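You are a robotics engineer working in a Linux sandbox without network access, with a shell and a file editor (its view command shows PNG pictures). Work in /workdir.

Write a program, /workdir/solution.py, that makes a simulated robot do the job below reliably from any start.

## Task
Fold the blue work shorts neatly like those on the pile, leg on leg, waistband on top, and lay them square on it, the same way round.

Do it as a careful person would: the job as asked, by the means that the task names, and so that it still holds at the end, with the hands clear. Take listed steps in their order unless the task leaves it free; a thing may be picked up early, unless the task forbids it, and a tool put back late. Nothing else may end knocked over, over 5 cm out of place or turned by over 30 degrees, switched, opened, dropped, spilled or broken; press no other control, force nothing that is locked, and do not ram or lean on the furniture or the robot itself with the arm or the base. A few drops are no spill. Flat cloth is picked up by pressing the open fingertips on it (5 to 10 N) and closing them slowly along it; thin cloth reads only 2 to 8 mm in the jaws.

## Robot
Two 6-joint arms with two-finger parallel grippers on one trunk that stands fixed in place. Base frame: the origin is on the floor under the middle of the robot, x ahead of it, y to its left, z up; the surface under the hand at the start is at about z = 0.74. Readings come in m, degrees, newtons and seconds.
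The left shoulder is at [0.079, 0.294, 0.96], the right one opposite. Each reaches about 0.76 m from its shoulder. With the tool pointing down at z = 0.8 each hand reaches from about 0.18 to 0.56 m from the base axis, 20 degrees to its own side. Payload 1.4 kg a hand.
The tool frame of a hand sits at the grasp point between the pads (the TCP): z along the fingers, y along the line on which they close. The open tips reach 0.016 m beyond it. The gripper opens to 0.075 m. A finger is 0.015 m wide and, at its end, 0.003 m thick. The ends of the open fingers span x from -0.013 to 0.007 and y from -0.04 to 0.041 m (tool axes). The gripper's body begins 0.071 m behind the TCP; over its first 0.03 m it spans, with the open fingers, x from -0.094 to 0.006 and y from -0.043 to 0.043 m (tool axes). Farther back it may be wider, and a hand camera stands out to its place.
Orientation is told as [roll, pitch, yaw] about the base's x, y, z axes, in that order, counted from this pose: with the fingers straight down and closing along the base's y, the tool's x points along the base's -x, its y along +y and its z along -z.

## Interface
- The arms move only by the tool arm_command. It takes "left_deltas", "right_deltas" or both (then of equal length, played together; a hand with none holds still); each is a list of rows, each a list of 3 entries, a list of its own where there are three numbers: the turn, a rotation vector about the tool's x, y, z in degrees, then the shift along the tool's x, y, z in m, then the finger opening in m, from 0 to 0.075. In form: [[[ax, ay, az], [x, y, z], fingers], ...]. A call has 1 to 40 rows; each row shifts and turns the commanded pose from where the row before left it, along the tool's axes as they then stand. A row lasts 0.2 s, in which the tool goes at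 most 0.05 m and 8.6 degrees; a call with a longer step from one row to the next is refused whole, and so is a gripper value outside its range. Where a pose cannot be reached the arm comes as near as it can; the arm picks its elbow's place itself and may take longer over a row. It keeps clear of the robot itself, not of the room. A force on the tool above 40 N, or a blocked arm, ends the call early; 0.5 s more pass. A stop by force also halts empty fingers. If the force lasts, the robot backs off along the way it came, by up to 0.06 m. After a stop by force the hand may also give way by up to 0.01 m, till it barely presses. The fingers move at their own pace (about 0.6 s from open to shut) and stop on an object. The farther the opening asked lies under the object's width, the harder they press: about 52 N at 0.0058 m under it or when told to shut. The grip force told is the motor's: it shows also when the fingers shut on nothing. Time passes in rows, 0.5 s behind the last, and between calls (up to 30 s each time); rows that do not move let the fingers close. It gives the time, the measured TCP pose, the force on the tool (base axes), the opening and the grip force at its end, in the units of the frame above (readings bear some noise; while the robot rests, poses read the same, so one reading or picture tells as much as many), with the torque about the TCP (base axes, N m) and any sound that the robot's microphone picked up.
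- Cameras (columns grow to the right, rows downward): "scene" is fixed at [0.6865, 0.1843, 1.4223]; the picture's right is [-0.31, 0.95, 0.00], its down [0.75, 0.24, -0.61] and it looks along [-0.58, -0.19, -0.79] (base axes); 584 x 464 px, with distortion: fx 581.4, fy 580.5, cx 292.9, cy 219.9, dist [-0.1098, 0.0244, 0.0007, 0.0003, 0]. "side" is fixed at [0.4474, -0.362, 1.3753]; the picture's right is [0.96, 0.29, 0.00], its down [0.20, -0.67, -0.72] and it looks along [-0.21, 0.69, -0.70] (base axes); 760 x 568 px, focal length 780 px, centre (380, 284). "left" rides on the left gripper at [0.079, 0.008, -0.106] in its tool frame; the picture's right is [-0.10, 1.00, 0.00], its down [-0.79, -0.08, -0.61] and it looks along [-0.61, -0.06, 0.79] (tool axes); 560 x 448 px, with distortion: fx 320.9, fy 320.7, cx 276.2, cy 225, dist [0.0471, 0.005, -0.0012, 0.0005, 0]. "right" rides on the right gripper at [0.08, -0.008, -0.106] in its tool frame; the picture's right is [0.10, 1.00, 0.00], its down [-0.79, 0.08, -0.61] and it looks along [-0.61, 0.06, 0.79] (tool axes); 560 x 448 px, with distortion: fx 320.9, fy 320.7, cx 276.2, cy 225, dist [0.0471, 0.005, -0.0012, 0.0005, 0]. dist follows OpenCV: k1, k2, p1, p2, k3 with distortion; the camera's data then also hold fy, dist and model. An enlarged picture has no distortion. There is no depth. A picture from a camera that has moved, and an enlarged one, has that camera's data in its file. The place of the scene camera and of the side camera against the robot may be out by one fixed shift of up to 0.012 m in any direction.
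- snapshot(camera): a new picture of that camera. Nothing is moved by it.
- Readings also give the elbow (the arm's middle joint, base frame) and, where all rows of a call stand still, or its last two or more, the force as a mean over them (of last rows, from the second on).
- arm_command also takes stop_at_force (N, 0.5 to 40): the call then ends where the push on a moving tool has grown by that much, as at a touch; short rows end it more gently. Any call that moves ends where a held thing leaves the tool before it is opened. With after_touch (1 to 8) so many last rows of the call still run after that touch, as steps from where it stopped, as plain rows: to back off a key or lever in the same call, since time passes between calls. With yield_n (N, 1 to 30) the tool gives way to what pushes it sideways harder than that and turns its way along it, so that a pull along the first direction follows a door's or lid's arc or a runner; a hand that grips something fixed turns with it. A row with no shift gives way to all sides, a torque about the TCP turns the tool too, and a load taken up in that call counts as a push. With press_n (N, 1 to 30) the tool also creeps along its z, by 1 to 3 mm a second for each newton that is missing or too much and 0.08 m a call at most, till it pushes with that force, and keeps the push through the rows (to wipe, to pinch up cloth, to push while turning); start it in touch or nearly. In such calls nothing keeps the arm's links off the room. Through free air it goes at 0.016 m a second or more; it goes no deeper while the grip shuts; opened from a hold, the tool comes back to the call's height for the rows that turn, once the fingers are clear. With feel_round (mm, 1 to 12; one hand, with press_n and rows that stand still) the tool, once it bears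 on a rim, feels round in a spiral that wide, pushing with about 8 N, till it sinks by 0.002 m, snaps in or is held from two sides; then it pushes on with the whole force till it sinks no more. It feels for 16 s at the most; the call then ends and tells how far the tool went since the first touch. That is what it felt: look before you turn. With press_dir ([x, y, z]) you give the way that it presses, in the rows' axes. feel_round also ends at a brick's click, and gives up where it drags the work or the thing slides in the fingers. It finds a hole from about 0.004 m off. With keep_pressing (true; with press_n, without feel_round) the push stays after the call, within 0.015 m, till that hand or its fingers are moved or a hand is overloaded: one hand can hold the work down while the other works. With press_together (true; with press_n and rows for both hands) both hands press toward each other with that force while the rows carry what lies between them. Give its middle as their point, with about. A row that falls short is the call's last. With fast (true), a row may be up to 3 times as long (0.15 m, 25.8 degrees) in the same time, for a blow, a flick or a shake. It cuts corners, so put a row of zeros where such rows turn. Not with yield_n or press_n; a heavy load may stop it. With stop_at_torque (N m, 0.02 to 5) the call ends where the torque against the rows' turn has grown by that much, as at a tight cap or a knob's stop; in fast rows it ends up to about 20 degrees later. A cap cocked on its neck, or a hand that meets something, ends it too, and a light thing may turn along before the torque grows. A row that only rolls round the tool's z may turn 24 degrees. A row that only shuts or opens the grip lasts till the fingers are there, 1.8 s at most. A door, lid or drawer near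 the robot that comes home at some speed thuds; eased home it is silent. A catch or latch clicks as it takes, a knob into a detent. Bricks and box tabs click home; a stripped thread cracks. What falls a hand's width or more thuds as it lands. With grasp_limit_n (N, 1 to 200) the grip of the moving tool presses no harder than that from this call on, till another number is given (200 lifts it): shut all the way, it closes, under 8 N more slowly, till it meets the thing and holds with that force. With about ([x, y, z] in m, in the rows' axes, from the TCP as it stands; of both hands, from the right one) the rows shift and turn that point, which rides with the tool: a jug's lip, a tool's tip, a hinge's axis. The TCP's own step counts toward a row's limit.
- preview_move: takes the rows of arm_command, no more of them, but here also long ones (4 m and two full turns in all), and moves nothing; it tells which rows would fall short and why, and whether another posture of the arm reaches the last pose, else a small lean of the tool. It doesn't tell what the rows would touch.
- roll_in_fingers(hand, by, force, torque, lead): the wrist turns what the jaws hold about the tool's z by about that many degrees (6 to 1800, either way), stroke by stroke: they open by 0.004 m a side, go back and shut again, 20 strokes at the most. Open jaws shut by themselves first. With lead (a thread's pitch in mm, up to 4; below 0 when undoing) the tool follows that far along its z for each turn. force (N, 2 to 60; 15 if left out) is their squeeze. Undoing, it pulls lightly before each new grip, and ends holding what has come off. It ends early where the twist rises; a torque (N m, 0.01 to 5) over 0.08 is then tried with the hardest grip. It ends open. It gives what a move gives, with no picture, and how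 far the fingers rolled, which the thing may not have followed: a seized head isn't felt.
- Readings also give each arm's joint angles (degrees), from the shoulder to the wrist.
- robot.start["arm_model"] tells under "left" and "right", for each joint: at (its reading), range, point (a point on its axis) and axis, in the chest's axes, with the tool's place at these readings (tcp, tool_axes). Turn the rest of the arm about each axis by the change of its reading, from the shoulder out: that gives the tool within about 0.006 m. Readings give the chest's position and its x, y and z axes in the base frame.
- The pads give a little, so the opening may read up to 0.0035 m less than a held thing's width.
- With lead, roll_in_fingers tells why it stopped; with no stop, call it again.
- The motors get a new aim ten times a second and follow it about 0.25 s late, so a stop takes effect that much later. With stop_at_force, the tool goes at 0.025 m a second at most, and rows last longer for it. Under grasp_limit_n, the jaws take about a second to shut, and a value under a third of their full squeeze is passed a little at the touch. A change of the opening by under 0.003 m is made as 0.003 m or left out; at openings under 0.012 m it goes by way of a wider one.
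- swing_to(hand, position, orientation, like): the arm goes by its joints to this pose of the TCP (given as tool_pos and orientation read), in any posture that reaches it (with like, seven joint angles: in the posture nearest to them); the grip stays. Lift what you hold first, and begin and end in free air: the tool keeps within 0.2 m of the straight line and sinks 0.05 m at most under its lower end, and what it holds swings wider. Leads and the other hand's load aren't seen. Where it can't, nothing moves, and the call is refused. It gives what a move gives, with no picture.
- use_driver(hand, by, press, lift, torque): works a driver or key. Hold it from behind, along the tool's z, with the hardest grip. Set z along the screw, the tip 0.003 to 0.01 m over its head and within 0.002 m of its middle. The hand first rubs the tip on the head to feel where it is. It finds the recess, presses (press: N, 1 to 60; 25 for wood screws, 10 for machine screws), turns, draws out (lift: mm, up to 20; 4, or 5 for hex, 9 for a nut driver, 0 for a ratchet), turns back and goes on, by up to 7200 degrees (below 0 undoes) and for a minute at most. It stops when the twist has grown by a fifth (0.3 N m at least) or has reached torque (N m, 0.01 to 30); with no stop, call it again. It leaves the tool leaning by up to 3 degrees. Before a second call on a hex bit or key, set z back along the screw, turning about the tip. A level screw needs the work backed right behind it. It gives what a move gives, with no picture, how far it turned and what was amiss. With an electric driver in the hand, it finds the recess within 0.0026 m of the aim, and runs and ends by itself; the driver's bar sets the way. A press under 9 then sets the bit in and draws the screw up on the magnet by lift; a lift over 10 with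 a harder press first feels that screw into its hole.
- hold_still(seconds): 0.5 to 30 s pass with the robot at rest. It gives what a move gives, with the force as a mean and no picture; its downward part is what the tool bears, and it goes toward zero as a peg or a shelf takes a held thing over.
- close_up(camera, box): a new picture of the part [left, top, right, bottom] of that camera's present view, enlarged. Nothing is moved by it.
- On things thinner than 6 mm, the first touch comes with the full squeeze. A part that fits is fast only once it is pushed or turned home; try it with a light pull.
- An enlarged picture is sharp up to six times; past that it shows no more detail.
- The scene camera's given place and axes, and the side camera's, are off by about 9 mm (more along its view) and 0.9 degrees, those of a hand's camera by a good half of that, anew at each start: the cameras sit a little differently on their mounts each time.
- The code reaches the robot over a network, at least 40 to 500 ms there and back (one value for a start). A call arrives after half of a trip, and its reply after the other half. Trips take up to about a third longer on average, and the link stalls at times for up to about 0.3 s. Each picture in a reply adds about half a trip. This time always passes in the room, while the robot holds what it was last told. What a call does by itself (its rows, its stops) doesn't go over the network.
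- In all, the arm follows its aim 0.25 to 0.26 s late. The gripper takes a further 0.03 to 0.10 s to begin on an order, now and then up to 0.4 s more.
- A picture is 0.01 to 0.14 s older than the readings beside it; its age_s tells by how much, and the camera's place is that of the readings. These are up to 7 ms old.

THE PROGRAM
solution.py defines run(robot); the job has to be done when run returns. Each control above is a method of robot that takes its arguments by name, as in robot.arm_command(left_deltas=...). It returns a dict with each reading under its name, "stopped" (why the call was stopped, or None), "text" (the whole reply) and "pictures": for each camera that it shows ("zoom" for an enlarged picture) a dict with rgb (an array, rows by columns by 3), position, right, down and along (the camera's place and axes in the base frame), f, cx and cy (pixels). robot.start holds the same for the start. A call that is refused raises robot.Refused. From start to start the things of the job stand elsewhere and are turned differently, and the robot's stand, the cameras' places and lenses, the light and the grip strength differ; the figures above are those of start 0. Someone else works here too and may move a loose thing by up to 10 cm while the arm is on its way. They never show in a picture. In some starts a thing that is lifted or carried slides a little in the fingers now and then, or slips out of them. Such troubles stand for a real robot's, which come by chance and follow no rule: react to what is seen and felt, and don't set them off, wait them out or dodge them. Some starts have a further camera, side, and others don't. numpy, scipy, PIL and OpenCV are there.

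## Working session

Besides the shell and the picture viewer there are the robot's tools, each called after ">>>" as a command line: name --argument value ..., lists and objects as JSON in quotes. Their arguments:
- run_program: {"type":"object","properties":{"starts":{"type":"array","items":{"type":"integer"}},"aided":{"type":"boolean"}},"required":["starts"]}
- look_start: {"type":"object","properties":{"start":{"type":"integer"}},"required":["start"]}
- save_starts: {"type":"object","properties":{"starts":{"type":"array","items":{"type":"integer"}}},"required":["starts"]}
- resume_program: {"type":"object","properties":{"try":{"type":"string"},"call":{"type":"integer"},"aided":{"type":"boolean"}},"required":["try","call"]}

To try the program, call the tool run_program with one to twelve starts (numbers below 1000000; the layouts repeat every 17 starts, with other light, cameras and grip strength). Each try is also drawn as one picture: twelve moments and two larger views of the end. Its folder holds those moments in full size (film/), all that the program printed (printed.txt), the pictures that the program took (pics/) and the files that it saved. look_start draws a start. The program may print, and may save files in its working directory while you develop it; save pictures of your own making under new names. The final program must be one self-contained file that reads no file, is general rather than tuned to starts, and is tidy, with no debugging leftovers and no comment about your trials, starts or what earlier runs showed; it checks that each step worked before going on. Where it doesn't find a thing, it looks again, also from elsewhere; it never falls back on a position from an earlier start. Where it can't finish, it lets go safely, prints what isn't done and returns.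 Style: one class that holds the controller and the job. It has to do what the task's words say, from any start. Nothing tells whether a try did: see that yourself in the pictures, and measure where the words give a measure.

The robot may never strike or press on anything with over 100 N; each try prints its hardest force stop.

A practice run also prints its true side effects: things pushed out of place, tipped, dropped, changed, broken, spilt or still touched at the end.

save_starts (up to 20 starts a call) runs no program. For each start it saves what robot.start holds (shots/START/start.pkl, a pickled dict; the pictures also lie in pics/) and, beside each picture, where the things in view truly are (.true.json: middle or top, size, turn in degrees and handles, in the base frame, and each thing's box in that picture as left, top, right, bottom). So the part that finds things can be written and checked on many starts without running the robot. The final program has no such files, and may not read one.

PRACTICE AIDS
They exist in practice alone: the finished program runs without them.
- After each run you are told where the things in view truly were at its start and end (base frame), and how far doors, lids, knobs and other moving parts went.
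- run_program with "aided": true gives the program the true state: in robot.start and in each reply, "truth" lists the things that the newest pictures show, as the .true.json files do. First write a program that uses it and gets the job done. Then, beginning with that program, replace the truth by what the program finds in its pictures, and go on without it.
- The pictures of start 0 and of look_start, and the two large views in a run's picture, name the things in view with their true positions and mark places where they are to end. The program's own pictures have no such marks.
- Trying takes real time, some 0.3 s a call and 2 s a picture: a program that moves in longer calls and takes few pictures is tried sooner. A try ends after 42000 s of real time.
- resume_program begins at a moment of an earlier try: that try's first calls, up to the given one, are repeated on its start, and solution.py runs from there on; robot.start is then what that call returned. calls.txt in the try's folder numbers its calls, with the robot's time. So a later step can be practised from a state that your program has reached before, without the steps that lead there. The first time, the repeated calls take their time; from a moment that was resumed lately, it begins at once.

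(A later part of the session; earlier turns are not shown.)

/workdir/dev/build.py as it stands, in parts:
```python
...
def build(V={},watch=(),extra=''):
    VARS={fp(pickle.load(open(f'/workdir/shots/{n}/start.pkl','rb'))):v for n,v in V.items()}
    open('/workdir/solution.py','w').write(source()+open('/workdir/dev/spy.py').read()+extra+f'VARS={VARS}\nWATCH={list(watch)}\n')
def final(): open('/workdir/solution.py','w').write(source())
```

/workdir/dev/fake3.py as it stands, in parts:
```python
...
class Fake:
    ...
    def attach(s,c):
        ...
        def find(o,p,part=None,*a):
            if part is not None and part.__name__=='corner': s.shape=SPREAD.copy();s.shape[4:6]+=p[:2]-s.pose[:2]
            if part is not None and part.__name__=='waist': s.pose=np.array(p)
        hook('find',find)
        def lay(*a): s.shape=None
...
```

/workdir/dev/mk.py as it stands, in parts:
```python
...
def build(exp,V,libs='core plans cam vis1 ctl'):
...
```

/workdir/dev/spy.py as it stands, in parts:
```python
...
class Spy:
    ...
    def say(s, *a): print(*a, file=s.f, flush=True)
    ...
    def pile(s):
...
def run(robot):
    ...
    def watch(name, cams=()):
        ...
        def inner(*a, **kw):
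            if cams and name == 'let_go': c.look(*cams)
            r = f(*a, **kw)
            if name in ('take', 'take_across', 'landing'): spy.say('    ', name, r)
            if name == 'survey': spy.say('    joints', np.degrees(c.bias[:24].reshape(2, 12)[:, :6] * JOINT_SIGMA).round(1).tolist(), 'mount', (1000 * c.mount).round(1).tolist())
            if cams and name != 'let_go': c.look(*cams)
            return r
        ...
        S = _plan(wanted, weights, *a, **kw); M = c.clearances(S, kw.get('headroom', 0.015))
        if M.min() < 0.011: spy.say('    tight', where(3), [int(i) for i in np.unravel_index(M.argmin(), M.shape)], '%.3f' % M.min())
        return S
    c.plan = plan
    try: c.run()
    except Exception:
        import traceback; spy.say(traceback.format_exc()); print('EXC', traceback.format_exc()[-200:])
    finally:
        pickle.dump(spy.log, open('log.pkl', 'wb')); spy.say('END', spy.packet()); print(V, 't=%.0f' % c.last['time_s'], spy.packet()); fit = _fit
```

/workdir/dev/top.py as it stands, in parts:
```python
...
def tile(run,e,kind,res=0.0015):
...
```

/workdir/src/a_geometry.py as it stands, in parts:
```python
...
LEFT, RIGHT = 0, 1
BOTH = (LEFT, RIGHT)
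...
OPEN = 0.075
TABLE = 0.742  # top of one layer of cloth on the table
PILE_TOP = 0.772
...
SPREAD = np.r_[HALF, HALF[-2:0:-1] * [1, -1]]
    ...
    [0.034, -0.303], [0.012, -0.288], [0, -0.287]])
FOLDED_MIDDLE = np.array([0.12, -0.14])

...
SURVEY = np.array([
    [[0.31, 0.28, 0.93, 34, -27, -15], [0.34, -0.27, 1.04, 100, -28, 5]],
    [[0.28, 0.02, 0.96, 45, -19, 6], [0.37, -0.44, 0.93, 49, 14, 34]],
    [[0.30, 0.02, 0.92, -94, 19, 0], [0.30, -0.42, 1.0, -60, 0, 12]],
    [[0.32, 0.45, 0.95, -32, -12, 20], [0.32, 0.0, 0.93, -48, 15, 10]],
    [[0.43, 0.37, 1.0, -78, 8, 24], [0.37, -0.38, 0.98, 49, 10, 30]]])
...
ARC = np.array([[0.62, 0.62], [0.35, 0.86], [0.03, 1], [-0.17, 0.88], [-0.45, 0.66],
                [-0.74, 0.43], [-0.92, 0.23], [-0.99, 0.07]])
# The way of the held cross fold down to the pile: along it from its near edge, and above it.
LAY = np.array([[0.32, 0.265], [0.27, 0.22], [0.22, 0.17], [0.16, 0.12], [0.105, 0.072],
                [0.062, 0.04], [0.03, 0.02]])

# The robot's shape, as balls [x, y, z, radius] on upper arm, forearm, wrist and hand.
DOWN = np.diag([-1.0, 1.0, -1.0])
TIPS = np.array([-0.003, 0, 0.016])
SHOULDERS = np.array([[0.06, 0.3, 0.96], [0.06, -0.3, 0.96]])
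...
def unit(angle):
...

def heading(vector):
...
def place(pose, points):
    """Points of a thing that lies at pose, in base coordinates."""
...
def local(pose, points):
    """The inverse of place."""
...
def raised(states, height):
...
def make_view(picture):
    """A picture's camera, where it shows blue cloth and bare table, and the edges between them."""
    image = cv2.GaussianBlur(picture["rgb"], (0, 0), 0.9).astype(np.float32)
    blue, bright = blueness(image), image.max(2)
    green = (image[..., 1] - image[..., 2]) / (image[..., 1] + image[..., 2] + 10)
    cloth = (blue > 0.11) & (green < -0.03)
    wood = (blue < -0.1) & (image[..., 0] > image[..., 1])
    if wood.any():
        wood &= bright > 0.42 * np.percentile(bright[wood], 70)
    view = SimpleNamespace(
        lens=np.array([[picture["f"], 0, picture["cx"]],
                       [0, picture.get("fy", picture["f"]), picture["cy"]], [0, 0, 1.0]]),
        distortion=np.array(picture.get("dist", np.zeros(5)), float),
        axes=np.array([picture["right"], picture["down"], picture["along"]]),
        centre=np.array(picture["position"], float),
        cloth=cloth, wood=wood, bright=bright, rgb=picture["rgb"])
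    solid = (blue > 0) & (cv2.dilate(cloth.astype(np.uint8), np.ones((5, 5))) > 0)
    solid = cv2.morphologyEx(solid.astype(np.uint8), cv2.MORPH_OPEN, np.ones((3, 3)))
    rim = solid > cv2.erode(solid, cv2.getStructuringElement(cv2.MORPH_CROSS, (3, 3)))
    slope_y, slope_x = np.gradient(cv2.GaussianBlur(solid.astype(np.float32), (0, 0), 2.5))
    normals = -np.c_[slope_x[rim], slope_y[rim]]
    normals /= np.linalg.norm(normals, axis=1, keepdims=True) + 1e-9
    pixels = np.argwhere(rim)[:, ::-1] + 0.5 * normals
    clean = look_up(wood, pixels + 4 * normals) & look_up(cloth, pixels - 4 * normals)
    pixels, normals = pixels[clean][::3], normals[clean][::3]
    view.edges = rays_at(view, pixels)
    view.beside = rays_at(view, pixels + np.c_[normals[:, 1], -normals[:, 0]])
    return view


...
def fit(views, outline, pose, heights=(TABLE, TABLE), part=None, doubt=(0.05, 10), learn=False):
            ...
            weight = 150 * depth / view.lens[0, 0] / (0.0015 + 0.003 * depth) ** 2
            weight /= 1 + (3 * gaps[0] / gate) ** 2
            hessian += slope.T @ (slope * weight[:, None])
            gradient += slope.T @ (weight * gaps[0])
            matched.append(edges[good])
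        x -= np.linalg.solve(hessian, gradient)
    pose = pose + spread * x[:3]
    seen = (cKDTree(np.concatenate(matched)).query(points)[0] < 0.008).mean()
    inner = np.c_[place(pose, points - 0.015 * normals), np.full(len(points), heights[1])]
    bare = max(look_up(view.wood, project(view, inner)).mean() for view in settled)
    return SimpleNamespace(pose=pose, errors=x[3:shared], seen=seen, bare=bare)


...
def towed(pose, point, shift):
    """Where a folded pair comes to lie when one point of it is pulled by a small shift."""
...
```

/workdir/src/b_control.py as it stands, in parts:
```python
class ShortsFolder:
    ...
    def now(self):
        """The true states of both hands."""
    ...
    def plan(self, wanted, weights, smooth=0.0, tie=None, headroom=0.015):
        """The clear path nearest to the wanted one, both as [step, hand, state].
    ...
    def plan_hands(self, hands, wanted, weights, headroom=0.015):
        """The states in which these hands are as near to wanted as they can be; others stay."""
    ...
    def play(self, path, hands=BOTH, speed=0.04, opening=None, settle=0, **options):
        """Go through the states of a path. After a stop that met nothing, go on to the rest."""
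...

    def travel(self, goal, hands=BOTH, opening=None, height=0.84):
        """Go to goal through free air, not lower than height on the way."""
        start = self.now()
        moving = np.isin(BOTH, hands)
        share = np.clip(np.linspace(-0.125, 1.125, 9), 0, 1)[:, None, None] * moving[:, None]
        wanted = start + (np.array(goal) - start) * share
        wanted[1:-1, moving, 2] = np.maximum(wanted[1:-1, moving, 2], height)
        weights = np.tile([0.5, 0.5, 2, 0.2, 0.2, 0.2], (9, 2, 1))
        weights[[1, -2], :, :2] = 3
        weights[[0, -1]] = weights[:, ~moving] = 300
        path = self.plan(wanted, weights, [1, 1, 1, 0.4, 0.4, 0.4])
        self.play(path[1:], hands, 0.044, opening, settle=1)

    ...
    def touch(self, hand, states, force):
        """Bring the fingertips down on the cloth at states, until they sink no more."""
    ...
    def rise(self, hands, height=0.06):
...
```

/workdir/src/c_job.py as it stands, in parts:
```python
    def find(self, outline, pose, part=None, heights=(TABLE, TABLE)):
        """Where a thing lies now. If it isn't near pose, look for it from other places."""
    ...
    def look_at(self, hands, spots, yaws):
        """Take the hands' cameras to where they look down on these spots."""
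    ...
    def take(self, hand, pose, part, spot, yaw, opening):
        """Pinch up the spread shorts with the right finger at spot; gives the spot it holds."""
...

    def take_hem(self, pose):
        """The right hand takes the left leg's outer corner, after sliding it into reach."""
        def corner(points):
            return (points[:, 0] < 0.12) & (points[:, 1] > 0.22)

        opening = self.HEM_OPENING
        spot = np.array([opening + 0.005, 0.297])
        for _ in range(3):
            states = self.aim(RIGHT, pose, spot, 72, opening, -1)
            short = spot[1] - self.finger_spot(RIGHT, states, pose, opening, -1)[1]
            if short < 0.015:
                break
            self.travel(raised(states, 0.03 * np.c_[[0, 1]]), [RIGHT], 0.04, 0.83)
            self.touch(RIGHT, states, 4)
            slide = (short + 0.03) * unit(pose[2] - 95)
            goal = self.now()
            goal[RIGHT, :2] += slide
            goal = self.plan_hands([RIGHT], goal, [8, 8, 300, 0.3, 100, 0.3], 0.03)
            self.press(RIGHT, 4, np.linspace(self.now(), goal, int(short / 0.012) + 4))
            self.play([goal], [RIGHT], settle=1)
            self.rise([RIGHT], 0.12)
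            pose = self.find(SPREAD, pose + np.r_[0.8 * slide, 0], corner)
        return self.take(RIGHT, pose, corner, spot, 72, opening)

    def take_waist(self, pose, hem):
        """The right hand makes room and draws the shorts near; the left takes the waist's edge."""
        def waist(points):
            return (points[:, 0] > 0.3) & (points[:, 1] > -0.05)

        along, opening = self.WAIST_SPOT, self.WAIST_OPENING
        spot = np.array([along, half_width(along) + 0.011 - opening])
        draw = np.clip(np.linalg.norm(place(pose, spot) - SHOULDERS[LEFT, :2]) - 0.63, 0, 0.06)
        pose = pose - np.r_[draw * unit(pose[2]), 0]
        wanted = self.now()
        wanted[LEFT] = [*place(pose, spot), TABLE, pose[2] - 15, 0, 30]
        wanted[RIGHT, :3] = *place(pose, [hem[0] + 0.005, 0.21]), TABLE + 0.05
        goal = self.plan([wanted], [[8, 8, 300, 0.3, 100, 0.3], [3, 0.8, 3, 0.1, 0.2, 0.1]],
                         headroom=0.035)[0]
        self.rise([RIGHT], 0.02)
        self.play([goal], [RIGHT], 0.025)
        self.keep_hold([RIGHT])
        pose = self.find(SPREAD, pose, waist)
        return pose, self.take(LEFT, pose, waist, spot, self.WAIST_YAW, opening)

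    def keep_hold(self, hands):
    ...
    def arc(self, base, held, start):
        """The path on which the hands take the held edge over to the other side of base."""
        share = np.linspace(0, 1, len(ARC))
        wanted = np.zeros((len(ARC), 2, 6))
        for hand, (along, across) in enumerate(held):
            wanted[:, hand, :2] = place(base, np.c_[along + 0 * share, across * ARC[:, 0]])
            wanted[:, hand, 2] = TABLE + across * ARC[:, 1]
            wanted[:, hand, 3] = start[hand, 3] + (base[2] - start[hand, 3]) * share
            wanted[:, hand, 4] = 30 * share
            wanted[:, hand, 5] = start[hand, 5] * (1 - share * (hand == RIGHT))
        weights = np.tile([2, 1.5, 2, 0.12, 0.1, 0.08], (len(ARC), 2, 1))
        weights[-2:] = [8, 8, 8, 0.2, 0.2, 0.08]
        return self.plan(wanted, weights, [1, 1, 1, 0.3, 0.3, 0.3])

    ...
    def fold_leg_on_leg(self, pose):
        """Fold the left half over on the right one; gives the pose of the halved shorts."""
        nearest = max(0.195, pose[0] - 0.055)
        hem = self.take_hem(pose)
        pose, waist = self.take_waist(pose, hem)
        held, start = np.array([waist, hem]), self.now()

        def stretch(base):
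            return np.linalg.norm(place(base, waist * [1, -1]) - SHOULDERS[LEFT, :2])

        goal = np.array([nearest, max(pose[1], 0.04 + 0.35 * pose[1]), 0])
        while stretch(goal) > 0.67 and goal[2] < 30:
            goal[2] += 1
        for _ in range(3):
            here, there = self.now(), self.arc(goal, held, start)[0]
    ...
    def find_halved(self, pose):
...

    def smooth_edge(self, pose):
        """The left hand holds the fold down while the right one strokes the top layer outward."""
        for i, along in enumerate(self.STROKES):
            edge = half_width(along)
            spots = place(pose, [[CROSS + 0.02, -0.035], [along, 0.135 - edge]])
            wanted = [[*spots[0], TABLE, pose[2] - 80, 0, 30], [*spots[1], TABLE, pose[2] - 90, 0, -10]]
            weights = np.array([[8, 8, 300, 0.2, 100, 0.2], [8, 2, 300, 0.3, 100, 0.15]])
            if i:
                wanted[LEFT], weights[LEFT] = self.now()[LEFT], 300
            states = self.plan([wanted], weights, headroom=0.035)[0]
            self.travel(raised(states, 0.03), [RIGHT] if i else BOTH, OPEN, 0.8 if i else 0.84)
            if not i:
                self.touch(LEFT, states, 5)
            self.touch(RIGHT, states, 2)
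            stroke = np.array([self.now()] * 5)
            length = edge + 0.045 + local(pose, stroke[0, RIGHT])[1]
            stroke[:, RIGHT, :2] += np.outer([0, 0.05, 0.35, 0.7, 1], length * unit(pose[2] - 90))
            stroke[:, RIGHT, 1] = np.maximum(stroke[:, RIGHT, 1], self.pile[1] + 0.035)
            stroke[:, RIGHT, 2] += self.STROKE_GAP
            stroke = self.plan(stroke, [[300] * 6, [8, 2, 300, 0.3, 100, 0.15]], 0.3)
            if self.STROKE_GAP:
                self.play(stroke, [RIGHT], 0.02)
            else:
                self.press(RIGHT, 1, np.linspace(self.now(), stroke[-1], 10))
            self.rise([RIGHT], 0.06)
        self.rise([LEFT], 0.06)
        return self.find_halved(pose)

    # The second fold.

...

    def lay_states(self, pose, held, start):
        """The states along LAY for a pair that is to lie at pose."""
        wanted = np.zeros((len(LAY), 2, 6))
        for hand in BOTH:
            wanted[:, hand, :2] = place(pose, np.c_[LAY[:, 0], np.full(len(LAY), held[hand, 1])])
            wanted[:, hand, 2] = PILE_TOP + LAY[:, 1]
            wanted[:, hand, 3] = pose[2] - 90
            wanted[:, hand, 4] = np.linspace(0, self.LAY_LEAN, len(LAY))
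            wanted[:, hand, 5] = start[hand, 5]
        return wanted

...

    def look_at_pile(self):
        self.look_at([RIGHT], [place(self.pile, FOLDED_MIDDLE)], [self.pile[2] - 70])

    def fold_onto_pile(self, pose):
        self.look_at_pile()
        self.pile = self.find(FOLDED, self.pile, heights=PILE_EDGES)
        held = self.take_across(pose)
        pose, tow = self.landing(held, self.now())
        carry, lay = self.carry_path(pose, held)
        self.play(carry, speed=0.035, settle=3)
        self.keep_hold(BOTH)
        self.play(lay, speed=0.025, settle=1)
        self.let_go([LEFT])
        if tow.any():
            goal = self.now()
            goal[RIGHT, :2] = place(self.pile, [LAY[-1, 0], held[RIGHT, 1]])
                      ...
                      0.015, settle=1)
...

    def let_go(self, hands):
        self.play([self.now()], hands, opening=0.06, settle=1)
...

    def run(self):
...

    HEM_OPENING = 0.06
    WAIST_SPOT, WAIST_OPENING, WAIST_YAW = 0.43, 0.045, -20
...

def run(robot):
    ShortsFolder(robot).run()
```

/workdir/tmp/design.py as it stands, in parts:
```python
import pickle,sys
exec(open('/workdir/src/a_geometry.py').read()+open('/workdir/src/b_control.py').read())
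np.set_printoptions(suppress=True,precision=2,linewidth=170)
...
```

View /workdir/tmp/a.png

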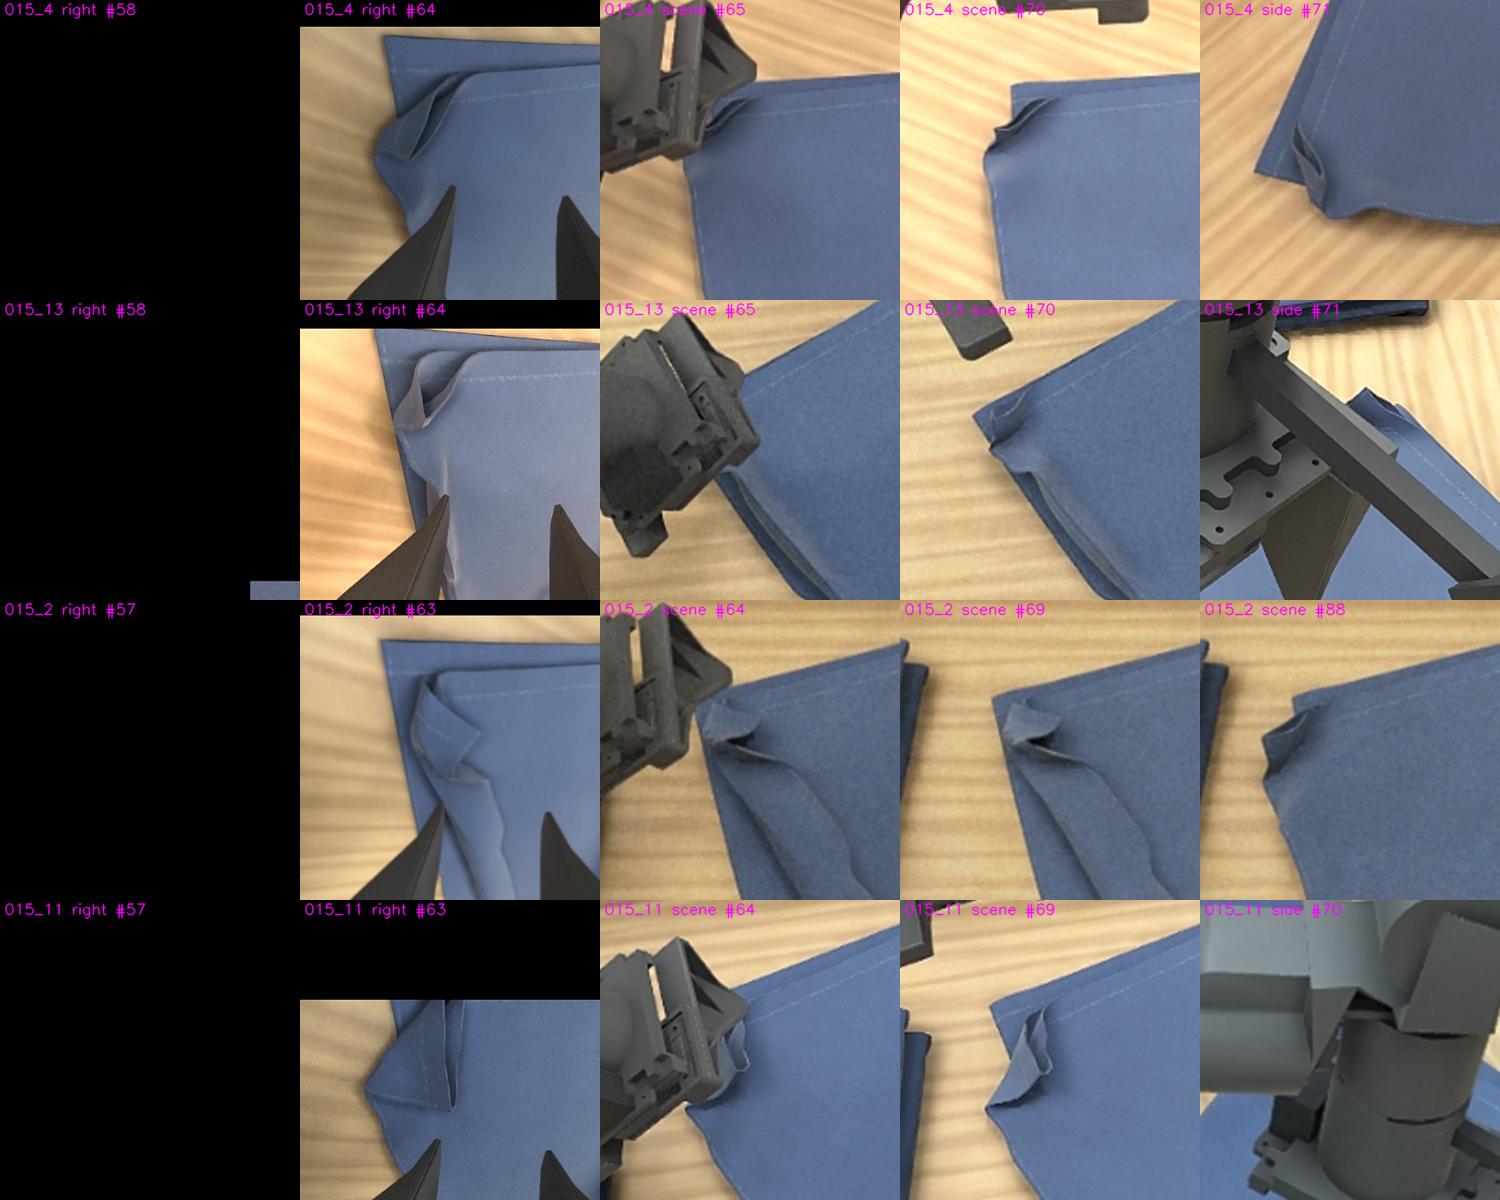

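```bash
cd /workdir && cp -r src dev/src_015 && python3 - <<'EOF'
import re
def sub(f,a,b):
    s=open(f).read();assert s.count(a)==1,(f,a,s.count(a));open(f,'w').write(s.replace(a,b))
G,C,J='src/a_geometry.py','src/b_control.py','src/c_job.py'
sub(G,'''# The way of the held cross fold down to the pile: along it from its near edge, and above it.
LAY = np.array([[0.32, 0.265], [0.27, 0.22], [0.22, 0.17], [0.16, 0.12], [0.105, 0.072],
                [0.062, 0.04], [0.03, 0.02]])
''','''# Smoothing strokes on the halved shorts: where the other hand holds, from, to, and jaw opening.
STROKES = (([0.22, -0.035], [0.33, -0.125], [0.33, -0.3], OPEN),
           ([0.22, -0.035], [0.2, -0.155], [0.2, -0.33], OPEN),
           ([0.11, -0.09], [0.075, -0.225], [0.02, -0.35], 0.045))
# The way of the held cross fold down to the pile: the length that still hangs, how far the
# pair has still to be drawn, and the share of the slant at which it is laid.
LAY = np.array([[0.305, 0.03, 1], [0.25, 0.045, 1], [0.19, 0.04, 1], [0.13, 0.035, 1],
                [0.078, 0.028, 0.7], [0.042, 0.016, 0.35], [0.02, 0.003, 0]])
''')
sub(G,'FOLDED_MIDDLE = np.array([0.12, -0.14])','FOLDED_MIDDLE = np.array([0.09, -0.14])')
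sub(G,'points - 0.015 * normals','points - 0.023 * normals')
sub(G,'cloth=cloth, wood=wood, bright=bright, rgb=picture["rgb"])','cloth=cloth, wood=wood, bright=bright)')
sub(C,'''    def travel(self,''','''    def make_good(self, states, hands=BOTH):
        """Make up for what the arms' sag and friction have left of the way to states."""
        for _ in range(2):
            if np.abs(self.now() - states)[list(hands), :3].max() > 0.005:
                self.play([states], hands, settle=1)

    def travel(self,''')
sub(J,'''    def take_hem(self, pose):''','''    def draw_near(self, pose, nearest):
        """Slide shorts that lie far off toward the robot, with a hand on each leg."""
        for _ in range(3):
            if pose[0] < nearest + 0.02:
                return pose
            spots = place(pose, [[0.07, 0.17], [0.07, -0.17]])
            wanted = np.array([np.c_[spots, [[TABLE, yaw, 0, 10] for yaw in (-75, 75)]]] * 2)
            wanted[1, :, 0] -= pose[0] - nearest
            start, end = self.plan(wanted, [3, 1, 300, 0.2, 100, 0.2], [30, 30, 1, 3, 1, 3],
                                   headroom=0.035)
            self.travel(raised(start, 0.04), opening=OPEN)
            for hand in BOTH:
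                self.touch(hand, start, 4)
            self.play([raised(self.now() + end - start, -0.005)], speed=0.015, settle=1)
            self.rise(BOTH, 0.14)
            pose = self.find(SPREAD, np.r_[nearest, pose[1:]])
        raise RuntimeError("the shorts can't be drawn into reach")

    def take_hem(self, pose):''')
sub(J,'unit(pose[2] - 95)','unit(pose[2] - self.SLIDE)')
sub(J,'''makes room and draws the shorts near; the left''','''makes room, and the left one''')
sub(J,'''        draw = np.clip(np.linalg.norm(place(pose, spot) - SHOULDERS[LEFT, :2]) - 0.63, 0, 0.06)
        pose = pose - np.r_[draw * unit(pose[2]), 0]
''','')
sub(J,'''        pose = self.find(SPREAD, pose, waist)
''','')
sub(J,'''            wanted[:, hand, 2] = TABLE + across * ARC[:, 1]
''','''            slack = self.SLACK[hand] * np.array([0, 0, 0.5, 0.6, 0.8, 1, 0.8, 0.2])
            wanted[:, hand, 2] = TABLE + across * (ARC[:, 1] - slack)
''')
sub(J,'''        nearest = max(0.195, pose[0] - 0.055)
''','''        nearest = max(0.195, pose[0] - 0.065)
        pose = self.draw_near(pose, nearest)
''')
sub(J,'''        pose, waist = self.take_waist(pose, hem)
        held, start = np.array([waist, hem]), self.now()
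''','''        held, start = np.array([self.take_waist(pose, hem), hem]), self.now()
''')
sub(J,'return pose, self.take(LEFT','return self.take(LEFT')
sub(J,'place(base, waist * [1, -1])','place(base, held[LEFT] * [1, -1])')
s=open(J).read()
a,b=s.index('    def smooth_edge'),s.index('    # The second fold.')
s=s[:a]+'''    def smooth_edge(self, pose):
        """The left hand holds the cloth down while the right one strokes the top layer outward."""
        held = None
        for hold, start, end, opening in STROKES:
            hands = [RIGHT] if hold == held else BOTH
            if held and hold != held:
                self.rise([LEFT], 0.04)
            spots = place(pose, [hold, start])
            wanted = np.c_[spots, [[TABLE, pose[2] - 80, 0, 30], [TABLE, pose[2] - 90, 0, -10]]]
            weights = [[8, 8, 300, 0.2, 100, 0.2], [8, 2, 300, 0.3, 100, 0.15]]
            states = self.plan_hands(hands, wanted, weights, 0.035)
            self.travel(raised(states, 0.03), hands, opening, 0.8 if held else 0.84)
            for hand in hands:
                self.touch(hand, states, (5, 2)[hand])
            held, stroke = hold, np.array([self.now()] * 5)
            way = place(pose, end) - stroke[0, RIGHT, :2]
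            room = local(self.pile, stroke[0, RIGHT])[1] - 0.04
            way *= min(1, room / -(way @ unit(self.pile[2] + 90)))
            stroke[:, RIGHT, :2] += np.outer([0, 0.05, 0.35, 0.7, 1], way)
            stroke[:, RIGHT, 2] += self.STROKE_GAP
            stroke = self.plan(stroke, [[300] * 6, [8, 2, 300, 0.3, 100, 0.15]], 0.3)
            self.play(stroke, [RIGHT], 0.02)
            self.rise([RIGHT], 0.06)
        self.rise([LEFT], 0.06)
        return self.find_halved(pose)

'''+s[b:]
a,b=s.index('    def lay_states'),s.index('    def look_at_pile')
s=s[:a]+'''    def lay_states(self, pose, held):
        """The states along LAY for a pair that is to lie at pose.

        It is laid on a slant, its left edge first, which keeps the left hand within its reach.
        """
        slant = self.SLANT * LAY[:, 2]
        wanted = np.zeros((len(LAY), 2, 6))
        for hand in BOTH:
            hanging = np.array([LAY[:, 0], np.full(len(LAY), held[LEFT, 1] - held[hand, 1])])
            hanging = (hanging * unit(slant)).sum(0)
            spots = np.c_[LAY[:, 1], np.full(len(LAY), held[hand, 1])] + (hanging * unit(slant)).T
            wanted[:, hand, :2] = place(pose, spots)
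            wanted[:, hand, 2] = PILE_TOP + hanging
            wanted[:, hand, 3] = pose[2] - 90 + slant
            wanted[:, hand, 4] = np.linspace(0, self.LAY_LEAN, len(LAY))
            wanted[:, hand, 5] = (35, 0)[hand] + slant
        return wanted

    def landing(self, held):
        """The pose nearest to the pile's at which both hands can lay the pair down."""
        pose = self.pile
        for _ in range(14):
            wanted = self.lay_states(pose, held)[[0, 2, -1]]
            states = self.plan(wanted, [10, 10, 10, 0.15, 0.15, 0.15])
            if np.abs(states - wanted)[..., :3].max() < 0.006 and states[:, LEFT, 5].max() < self.MAX_LEAN:
                break
            pose = towed(pose, [0.025, held[RIGHT, 1]], -0.015 * unit(self.pile[2] + self.TOW))
        return pose

    def carry_path(self, pose, held):
        """Up from the table, over the pile, and down toward the robot, with the fold kept taut."""
        span = np.linalg.norm(held[LEFT] - held[RIGHT])

        def taut(states):
            line = states[..., RIGHT, :3] - states[..., LEFT, :3]
            slack = np.linalg.norm(line, axis=-1, keepdims=True) - span
            twist = states[..., 3] - heading(line)[..., None]
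            return np.concatenate([3000 * slack, [0.2, 0.5] * twist], -1)

        start, lay = self.now(), self.lay_states(pose, held)
        up = start + (lay[0] - start) * np.array([0, 0, 0.03, 0.12, 0.3, 0.55, 0.8])[:, None, None]
        up[..., 2] += np.array([0, 0.05, 0.13, 0.19, 0.22, 0.15, 0.07])[:, None]
        wanted = np.r_[up[1:], lay]
        weights = np.tile([0.4, 0.4, 3, 0, 0.12, 0.15], (len(wanted), 2, 1))
        weights[0, :, :3], weights[-len(lay):, :, :3] = 3, 10
        path = self.plan(wanted, weights, [1.5, 1.5, 3, 0.5, 0.5, 0.5], taut)
        return path[:len(up)], path[len(up):]

'''+s[b:]
a,b=s.index('        pose, tow = self.landing'),s.index('    def let_go')
s=s[:a]+'''        pose = self.landing(held)
        carry, lay = self.carry_path(pose, held)
        self.play(carry, speed=0.035, settle=3)
        self.make_good(carry[-1])
        self.keep_hold(BOTH)
        self.play(lay[:3], speed=0.025)
        self.play(lay[3:], speed=0.025, settle=1)
        self.make_good(lay[-1])
        self.let_go([LEFT])
        if pose is not self.pile:
            goal = self.plan_hands([RIGHT], self.lay_states(self.pile, held)[-1],
                                   [10, 10, 10, 0.2, 0.2, 0.2])
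            self.play([goal], [RIGHT], 0.015, settle=1)
            self.make_good(goal, [RIGHT])
        self.let_go([RIGHT])

'''+s[b:]
a,b=s.index('    HEM_OPENING = '),s.index('\n\ndef run(robot)')
s=s[:a]+'''    HEM_OPENING, SLIDE, SLACK = 0.06, 78, (0.02, 0.08)
    WAIST_SPOT, WAIST_OPENING, WAIST_YAW = 0.43, 0.045, -20
    STROKE_GAP = 0.004
    LAY_LEAN, TOW, SLANT, MAX_LEAN = 20, -125, 25, 75
'''+s[b:]
s=s.replace('''        self.look_at([RIGHT], [place(self.pile, FOLDED_MIDDLE)], [self.pile[2] - 70])''','''        self.look_at([RIGHT], [place(self.pile, [0.11, -0.11])], [self.pile[2] - 80])''')
open(J,'w').write(s)
sub('dev/fake3.py',"            if part is not None and part.__name__=='waist': s.pose=np.array(p)\n","            if part is None and o is SPREAD: s.pose=np.array(p)\n")
sub('dev/spy.py',"if name in ('take', 'take_across', 'landing'): spy.say('    ', name, r)","if name in ('take', 'take_across', 'landing'): spy.say('    ', name, str(r).replace(chr(10), ''), c.pile if name == 'landing' else '')")
sub('dev/spy.py',"spy.log.append(","spy.log.append(") if 0 else None
sub('dev/spy.py',"pickle.dump(spy.log,","spy.log[0]['first'] = dict(robot.start, pictures=list(robot.start['pictures'])); pickle.dump(spy.log,")
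EOF
cat dev/mk.py | head -5; python3 -c "
import sys;sys.path.insert(0,'dev');from build import *;build()" && (OMP_NUM_THREADS=1 python3 dev/fake3.py 0 2 4 6 8 10 12 14 16 > tmp/o1 2>&1 & OMP_NUM_THREADS=1 python3 dev/fake3.py 1 3 5 7 9 11 13 15 > tmp/o2 2>&1; wait; cat tmp/o1 tmp/o2 | cut -c1-150)
```

```text
import pickle,numpy as np
def fp(start): return tuple(float(x) for x in np.round(start['pictures']['scene']['position'],4))+(round(float(start['pictures']['scene']['rgb'].mean()),0),)
def build(exp,V,libs='core plans cam vis1 ctl'):
    VARS={fp(pickle.load(open(f'/workdir/shots/{n}/start.pkl','rb'))):v for n,v in V.items()}
    open('/workdir/solution.py','w').write(''.join(open(f'/workdir/dev/{n}.py').read() for n in libs.split()+[exp])+f'VARS={VARS}\n')
{} t=151 None
0 cpu 12 tip err [5.006 0.528 1.817 1.042 0.622 0.099] pile err [-0.003 -0.     0.176]
     landing [ 0.272 -0.259  1.819] [ 0.272 -0.259  1.819]
{} t=145 None
2 cpu 11 tip err [2.693 2.099 1.577 0.908 0.286 0.013] pile err [ 0.004 -0.001  0.334]
     landing [ 0.238 -0.343 -2.526] [ 0.238 -0.343 -2.526]
{} t=149 None
4 cpu 11 tip err [4.698 6.936 2.    0.648 0.307 0.126] pile err [-0.     0.005  0.031]
     landing [ 0.306 -0.331 11.786] [ 0.253 -0.467  5.348]
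{} t=169 None
6 cpu 12 tip err [8.601 3.496 2.069 0.682 0.623 0.104] pile err [-0.007  0.003 -0.069]
    tight aim<take_hem<fold_leg_on_leg [0, 18] -0.004
    tight aim<take_hem<fold_leg_on_leg [0, 18] -0.004
    tight take_hem<fold_leg_on_leg<run [8, 18] -0.017
    tight take_hem<fold_leg_on_leg<run [0, 18] -0.003
    tight aim<take_hem<fold_leg_on_leg [0, 18] -0.005
    tight aim<take_hem<fold_leg_on_leg [0, 18] -0.009
    tight aim<take<take_hem [0, 18] -0.005
    tight aim<take<take_hem [0, 18] -0.009
    tight take<take_hem<fold_leg_on_leg [8, 18] -0.023
    tight aim<take<take_hem [0, 18] -0.005
    tight aim<take<take_hem [0, 18] -0.003
    tight rise<take_waist<fold_leg_on_leg [0, 18] 0.005
    tight take<take_waist<fold_leg_on_leg [0, 33] -0.021
     landing [ 0.279 -0.263  0.389] [ 0.279 -0.263  0.389]
{} t=156 None
8 cpu 12 tip err [3.402 5.571 1.156 0.521 0.244 0.075] pile err [-0.001 -0.004 -0.274]
     landing [ 0.342 -0.192  2.526] [ 0.282 -0.298 -2.35 ]
{} t=167 None
10 cpu 13 tip err [5.115 1.283 1.25  0.288 0.123 0.078] pile err [-0.002  0.001  0.056]
    tight aim<take_hem<fold_leg_on_leg [0, 20] -0.006
    tight aim<take_hem<fold_leg_on_leg [0, 20] -0.007
    tight take_hem<fold_leg_on_leg<run [8, 18] -0.018
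    tight take_hem<fold_leg_on_leg<run [0, 18] -0.003
    tight rise<take_hem<fold_leg_on_leg [0, 18] 0.004
    tight aim<take_hem<fold_leg_on_leg [0, 18] -0.006
    tight aim<take_hem<fold_leg_on_leg [0, 20] -0.006
    tight aim<take<take_hem [0, 18] -0.006
    tight aim<take<take_hem [0, 20] -0.006
    tight take<take_hem<fold_leg_on_leg [8, 18] -0.017
    tight aim<take<take_hem [0, 18] -0.008
    tight aim<take<take_hem [0, 20] -0.006
    tight rise<take_waist<fold_leg_on_leg [0, 18] -0.004
    tight take<take_waist<fold_leg_on_leg [0, 33] -0.020
     landing [ 0.257 -0.266  5.528] [ 0.257 -0.266  5.528]
{} t=148 None
12 cpu 11 tip err [2.916 1.301 1.692 0.789 0.585 0.047] pile err [0.001 0.001 0.113]
     landing [ 0.299 -0.312  0.64 ] [ 0.25  -0.394 -2.878]
{} t=148 None
14 cpu 11 tip err [3.812 6.074 2.193 0.336 0.082 0.104] pile err [-0.    -0.004  0.043]
     landing [ 0.267 -0.332  6.919] [ 0.233 -0.407  4.014]
{} t=145 None
16 cpu 10 tip err [2.041 6.179 0.865 0.561 0.136 0.046] pile err [-0.002  0.007 -0.332]
     landing [ 0.202 -0.342  0.471] [ 0.202 -0.342  0.471]
{} t=150 None
1 cpu 13 tip err [2.301 2.105 0.965 0.957 0.395 0.021] pile err [-0.002  0.001 -0.226]
    tight landing<fold_onto_pile<run [2, 9] 0.008
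    tight landing<fold_onto_pile<run [2, 7] 0.009
     landing [ 0.231 -0.372  3.434] [ 0.187 -0.456 -0.084]
{} t=148 None
3 cpu 12 tip err [2.185 3.617 1.55  0.577 0.098 0.073] pile err [ 0.003 -0.     0.302]
     landing [ 0.323 -0.238  0.206] [ 0.258 -0.341 -4.67 ]
{} t=151 None
5 cpu 11 tip err [4.825 1.331 1.882 0.336 0.189 0.086] pile err [ 0.002  0.001 -0.046]
    tight survey<run<run [0, 3] 0.009
     landing [ 0.195 -0.253  3.614] [ 0.195 -0.253  3.614]
{} t=152 None
7 cpu 11 tip err [3.923 6.276 0.859 0.449 0.102 0.084] pile err [0.001 0.004 0.505]
     landing [ 0.264 -0.248  2.006] [ 0.264 -0.248  2.006]
{} t=168 None
9 cpu 13 tip err [3.463 3.309 1.327 0.321 0.136 0.108] pile err [-0.004  0.003 -0.268]
    tight aim<take_hem<fold_leg_on_leg [0, 20] -0.016
    tight aim<take_hem<fold_leg_on_leg [0, 20] -0.017
    tight take_hem<fold_leg_on_leg<run [8, 18] -0.009
    tight take_hem<fold_leg_on_leg<run [0, 33] -0.009
    tight rise<take_hem<fold_leg_on_leg [0, 18] 0.002
    tight aim<take_hem<fold_leg_on_leg [0, 20] -0.015
    tight aim<take_hem<fold_leg_on_leg [0, 20] -0.015
    tight aim<take<take_hem [0, 20] -0.015
    tight aim<take<take_hem [0, 20] -0.015
    tight take<take_hem<fold_leg_on_leg [8, 18] -0.016
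    tight aim<take<take_hem [0, 18] -0.013
    tight aim<take<take_hem [0, 20] -0.017
    tight rise<take_waist<fold_leg_on_leg [0, 41] -0.003
    tight take<take_waist<fold_leg_on_leg [0, 33] -0.032
     landing [ 0.249 -0.264  4.175] [ 0.249 -0.264  4.175]
{} t=147 None
11 cpu 12 tip err [1.67  1.028 1.192 0.836 0.448 0.043] pile err [-0.001  0.001  0.007]
     landing [ 0.336 -0.224  1.178] [ 0.266 -0.338 -4.45 ]
{} t=165 None
13 cpu 13 tip err [2.126 3.555 0.502 0.467 0.131 0.06 ] pile err [ 0.002 -0.002  0.134]
    tight aim<take_hem<fold_leg_on_leg [0, 18] -0.016
    tight aim<take_hem<fold_leg_on_leg [0, 20] -0.003
    tight aim<take<take_hem [0, 18] -0.016
    tight aim<take<take_hem [0, 20] -0.003
    tight take<take_hem<fold_leg_on_leg [8, 36] -0.017
    tight aim<take<take_hem [0, 18] -0.016
    tight aim<take<take_hem [0, 18] -0.016
    tight rise<take_waist<fold_leg_on_leg [1, 18] -0.005
    tight take<take_waist<fold_leg_on_leg [0, 35] -0.034
     landing [ 0.289 -0.378  8.028] [ 0.251 -0.465  4.512]
{} t=147 None
15 cpu 11 tip err [4.904 3.447 0.896 0.165 0.116 0.082] pile err [-0.002  0.003  0.051]
     landing [ 0.189 -0.346  2.768] [ 0.183 -0.359  2.364]
```

```bash
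cd /workdir && cat > dev/ed.py <<'EOF'
G,C,J='/workdir/src/a_geometry.py','/workdir/src/b_control.py','/workdir/src/c_job.py'
def sub(f,a,b):
    s=open(f).read();assert s.count(a)==1,(f,a,s.count(a));open(f,'w').write(s.replace(a,b))
def between(f,a,b,new):
    s=open(f).read();i=s.index(a);j=s.index(b,i);open(f,'w').write(s[:i]+new+s[j:])
EOF
cat > dev/dry.sh <<'EOF'
cd /workdir; (OMP_NUM_THREADS=1 python3 dev/fake3.py 0 2 4 6 8 10 12 14 16 > tmp/o1 2>&1 & OMP_NUM_THREADS=1 python3 dev/fake3.py 1 3 5 7 9 11 13 15 > tmp/o2 2>&1; wait; cat tmp/o1 tmp/o2 | grep -v "None$" | sed 's/tip err.*//' | cut -c1-150 | tr '\n' ' ' | sed 's/ \([0-9]* cpu\)/\n\1/g;s/  */ /g'; echo)
EOF
python3 - <<'EOF'
import sys;sys.path.insert(0,'dev');from ed import *
sub(J,'''            self.rise(BOTH, 0.14)
''','''            self.travel(SURVEY[-1], height=0.88)
''')
between(G,'LAY = np.array','\n\n# The robot','''LAY = np.array([[0.305, 0.025, 1], [0.25, 0.025, 1], [0.19, 0.025, 1], [0.13, 0.025, 1],
                [0.078, 0.022, 0.7], [0.042, 0.014, 0.35], [0.02, 0.003, 0]])''')
sub(J,'20, -125, 25, 75','20, -125, 28, 80')
EOF
cat > dev/v2.py <<'EOF'
import sys;sys.path.insert(0,'dev');from build import *
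V={6:dict(SLANT=25,SLACK=(0.02,0.08)),9:dict(SLANT=18,SLACK=(0.02,0.13)),13:dict(SLANT=28,SLACK=(0.05,0.08),TOW=-118),
0:dict(SLANT=35,SLACK=(0.02,0.13),WAIST_SPOT=0.415),5:dict(SLANT=12,SLACK=(0.05,0.05)),8:dict(SLANT=35,SLACK=(0.02,0.08),WAIST_SPOT=0.415),
11:dict(SLANT=35,SLACK=(0.05,0.13),STROKE_GAP=0.006),3:dict(SLANT=25,SLACK=(0.02,0.05),STROKE_GAP=0.002),15:dict(SLANT=28,SLACK=(0.08,0.17),WAIST_SPOT=0.445,WAIST_YAW=-10),
14:dict(SLANT=28,SLACK=(0.02,0.08),LAY_LEAN=35),4:dict(SLANT=33,SLACK=(0.05,0.13)),1:dict(SLANT=20,SLACK=(0.0,0.08),TOW=-130,WAIST_SPOT=0.415)}
build(V,[('let_go',('scene','side','left','right')),('rise',('right','scene')),('keep_hold',('scene','side'))])
EOF
python3 dev/v2.py && bash dev/dry.sh
```

```text
0 cpu 17 landing [ 0.272 -0.259 1.817] [ 0.272 -0.259 1.817]
2 cpu 16 landing [ 0.238 -0.343 -2.526] [ 0.238 -0.343 -2.526]
4 cpu 18 landing [ 0.289 -0.379 8.867] [ 0.253 -0.467 5.348]
6 cpu 20 landing [ 0.279 -0.263 0.389] [ 0.279 -0.263 0.389]
8 cpu 17 landing [ 0.282 -0.297 -2.377] [ 0.282 -0.297 -2.377]
10 cpu 18 landing [ 0.257 -0.266 5.512] [ 0.257 -0.266 5.512]
12 cpu 15 landing [ 0.25 -0.394 -2.878] [ 0.25 -0.394 -2.878]
14 cpu 16 landing [ 0.239 -0.395 4.419] [ 0.233 -0.407 4.014]
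16 cpu 16 landing [ 0.202 -0.342 0.471] [ 0.202 -0.342 0.471]
1 cpu 18 tight landing<fold_onto_pile<run [2, 9] 0.008 landing [ 0.225 -0.38 6.513] [ 0.187 -0.456 -0.084]
3 cpu 18 landing [ 0.289 -0.295 -2.87 ] [ 0.258 -0.341 -4.67 ]
5 cpu 17 tight survey<run<run [0, 3] 0.009 landing [ 0.195 -0.253 3.614] [ 0.195 -0.253 3.614]
7 cpu 18 landing [ 0.264 -0.248 2.006] [ 0.264 -0.248 2.006]
9 cpu 20 landing [ 0.249 -0.265 4.187] [ 0.249 -0.265 4.187]
11 cpu 17 landing [ 0.266 -0.338 -4.45 ] [ 0.266 -0.338 -4.45 ]
13 cpu 20 landing [ 0.27 -0.424 4.19 ] [ 0.251 -0.465 4.512]
15 cpu 16 landing [ 0.189 -0.346 2.77 ] [ 0.183 -0.359 2.366] 
```

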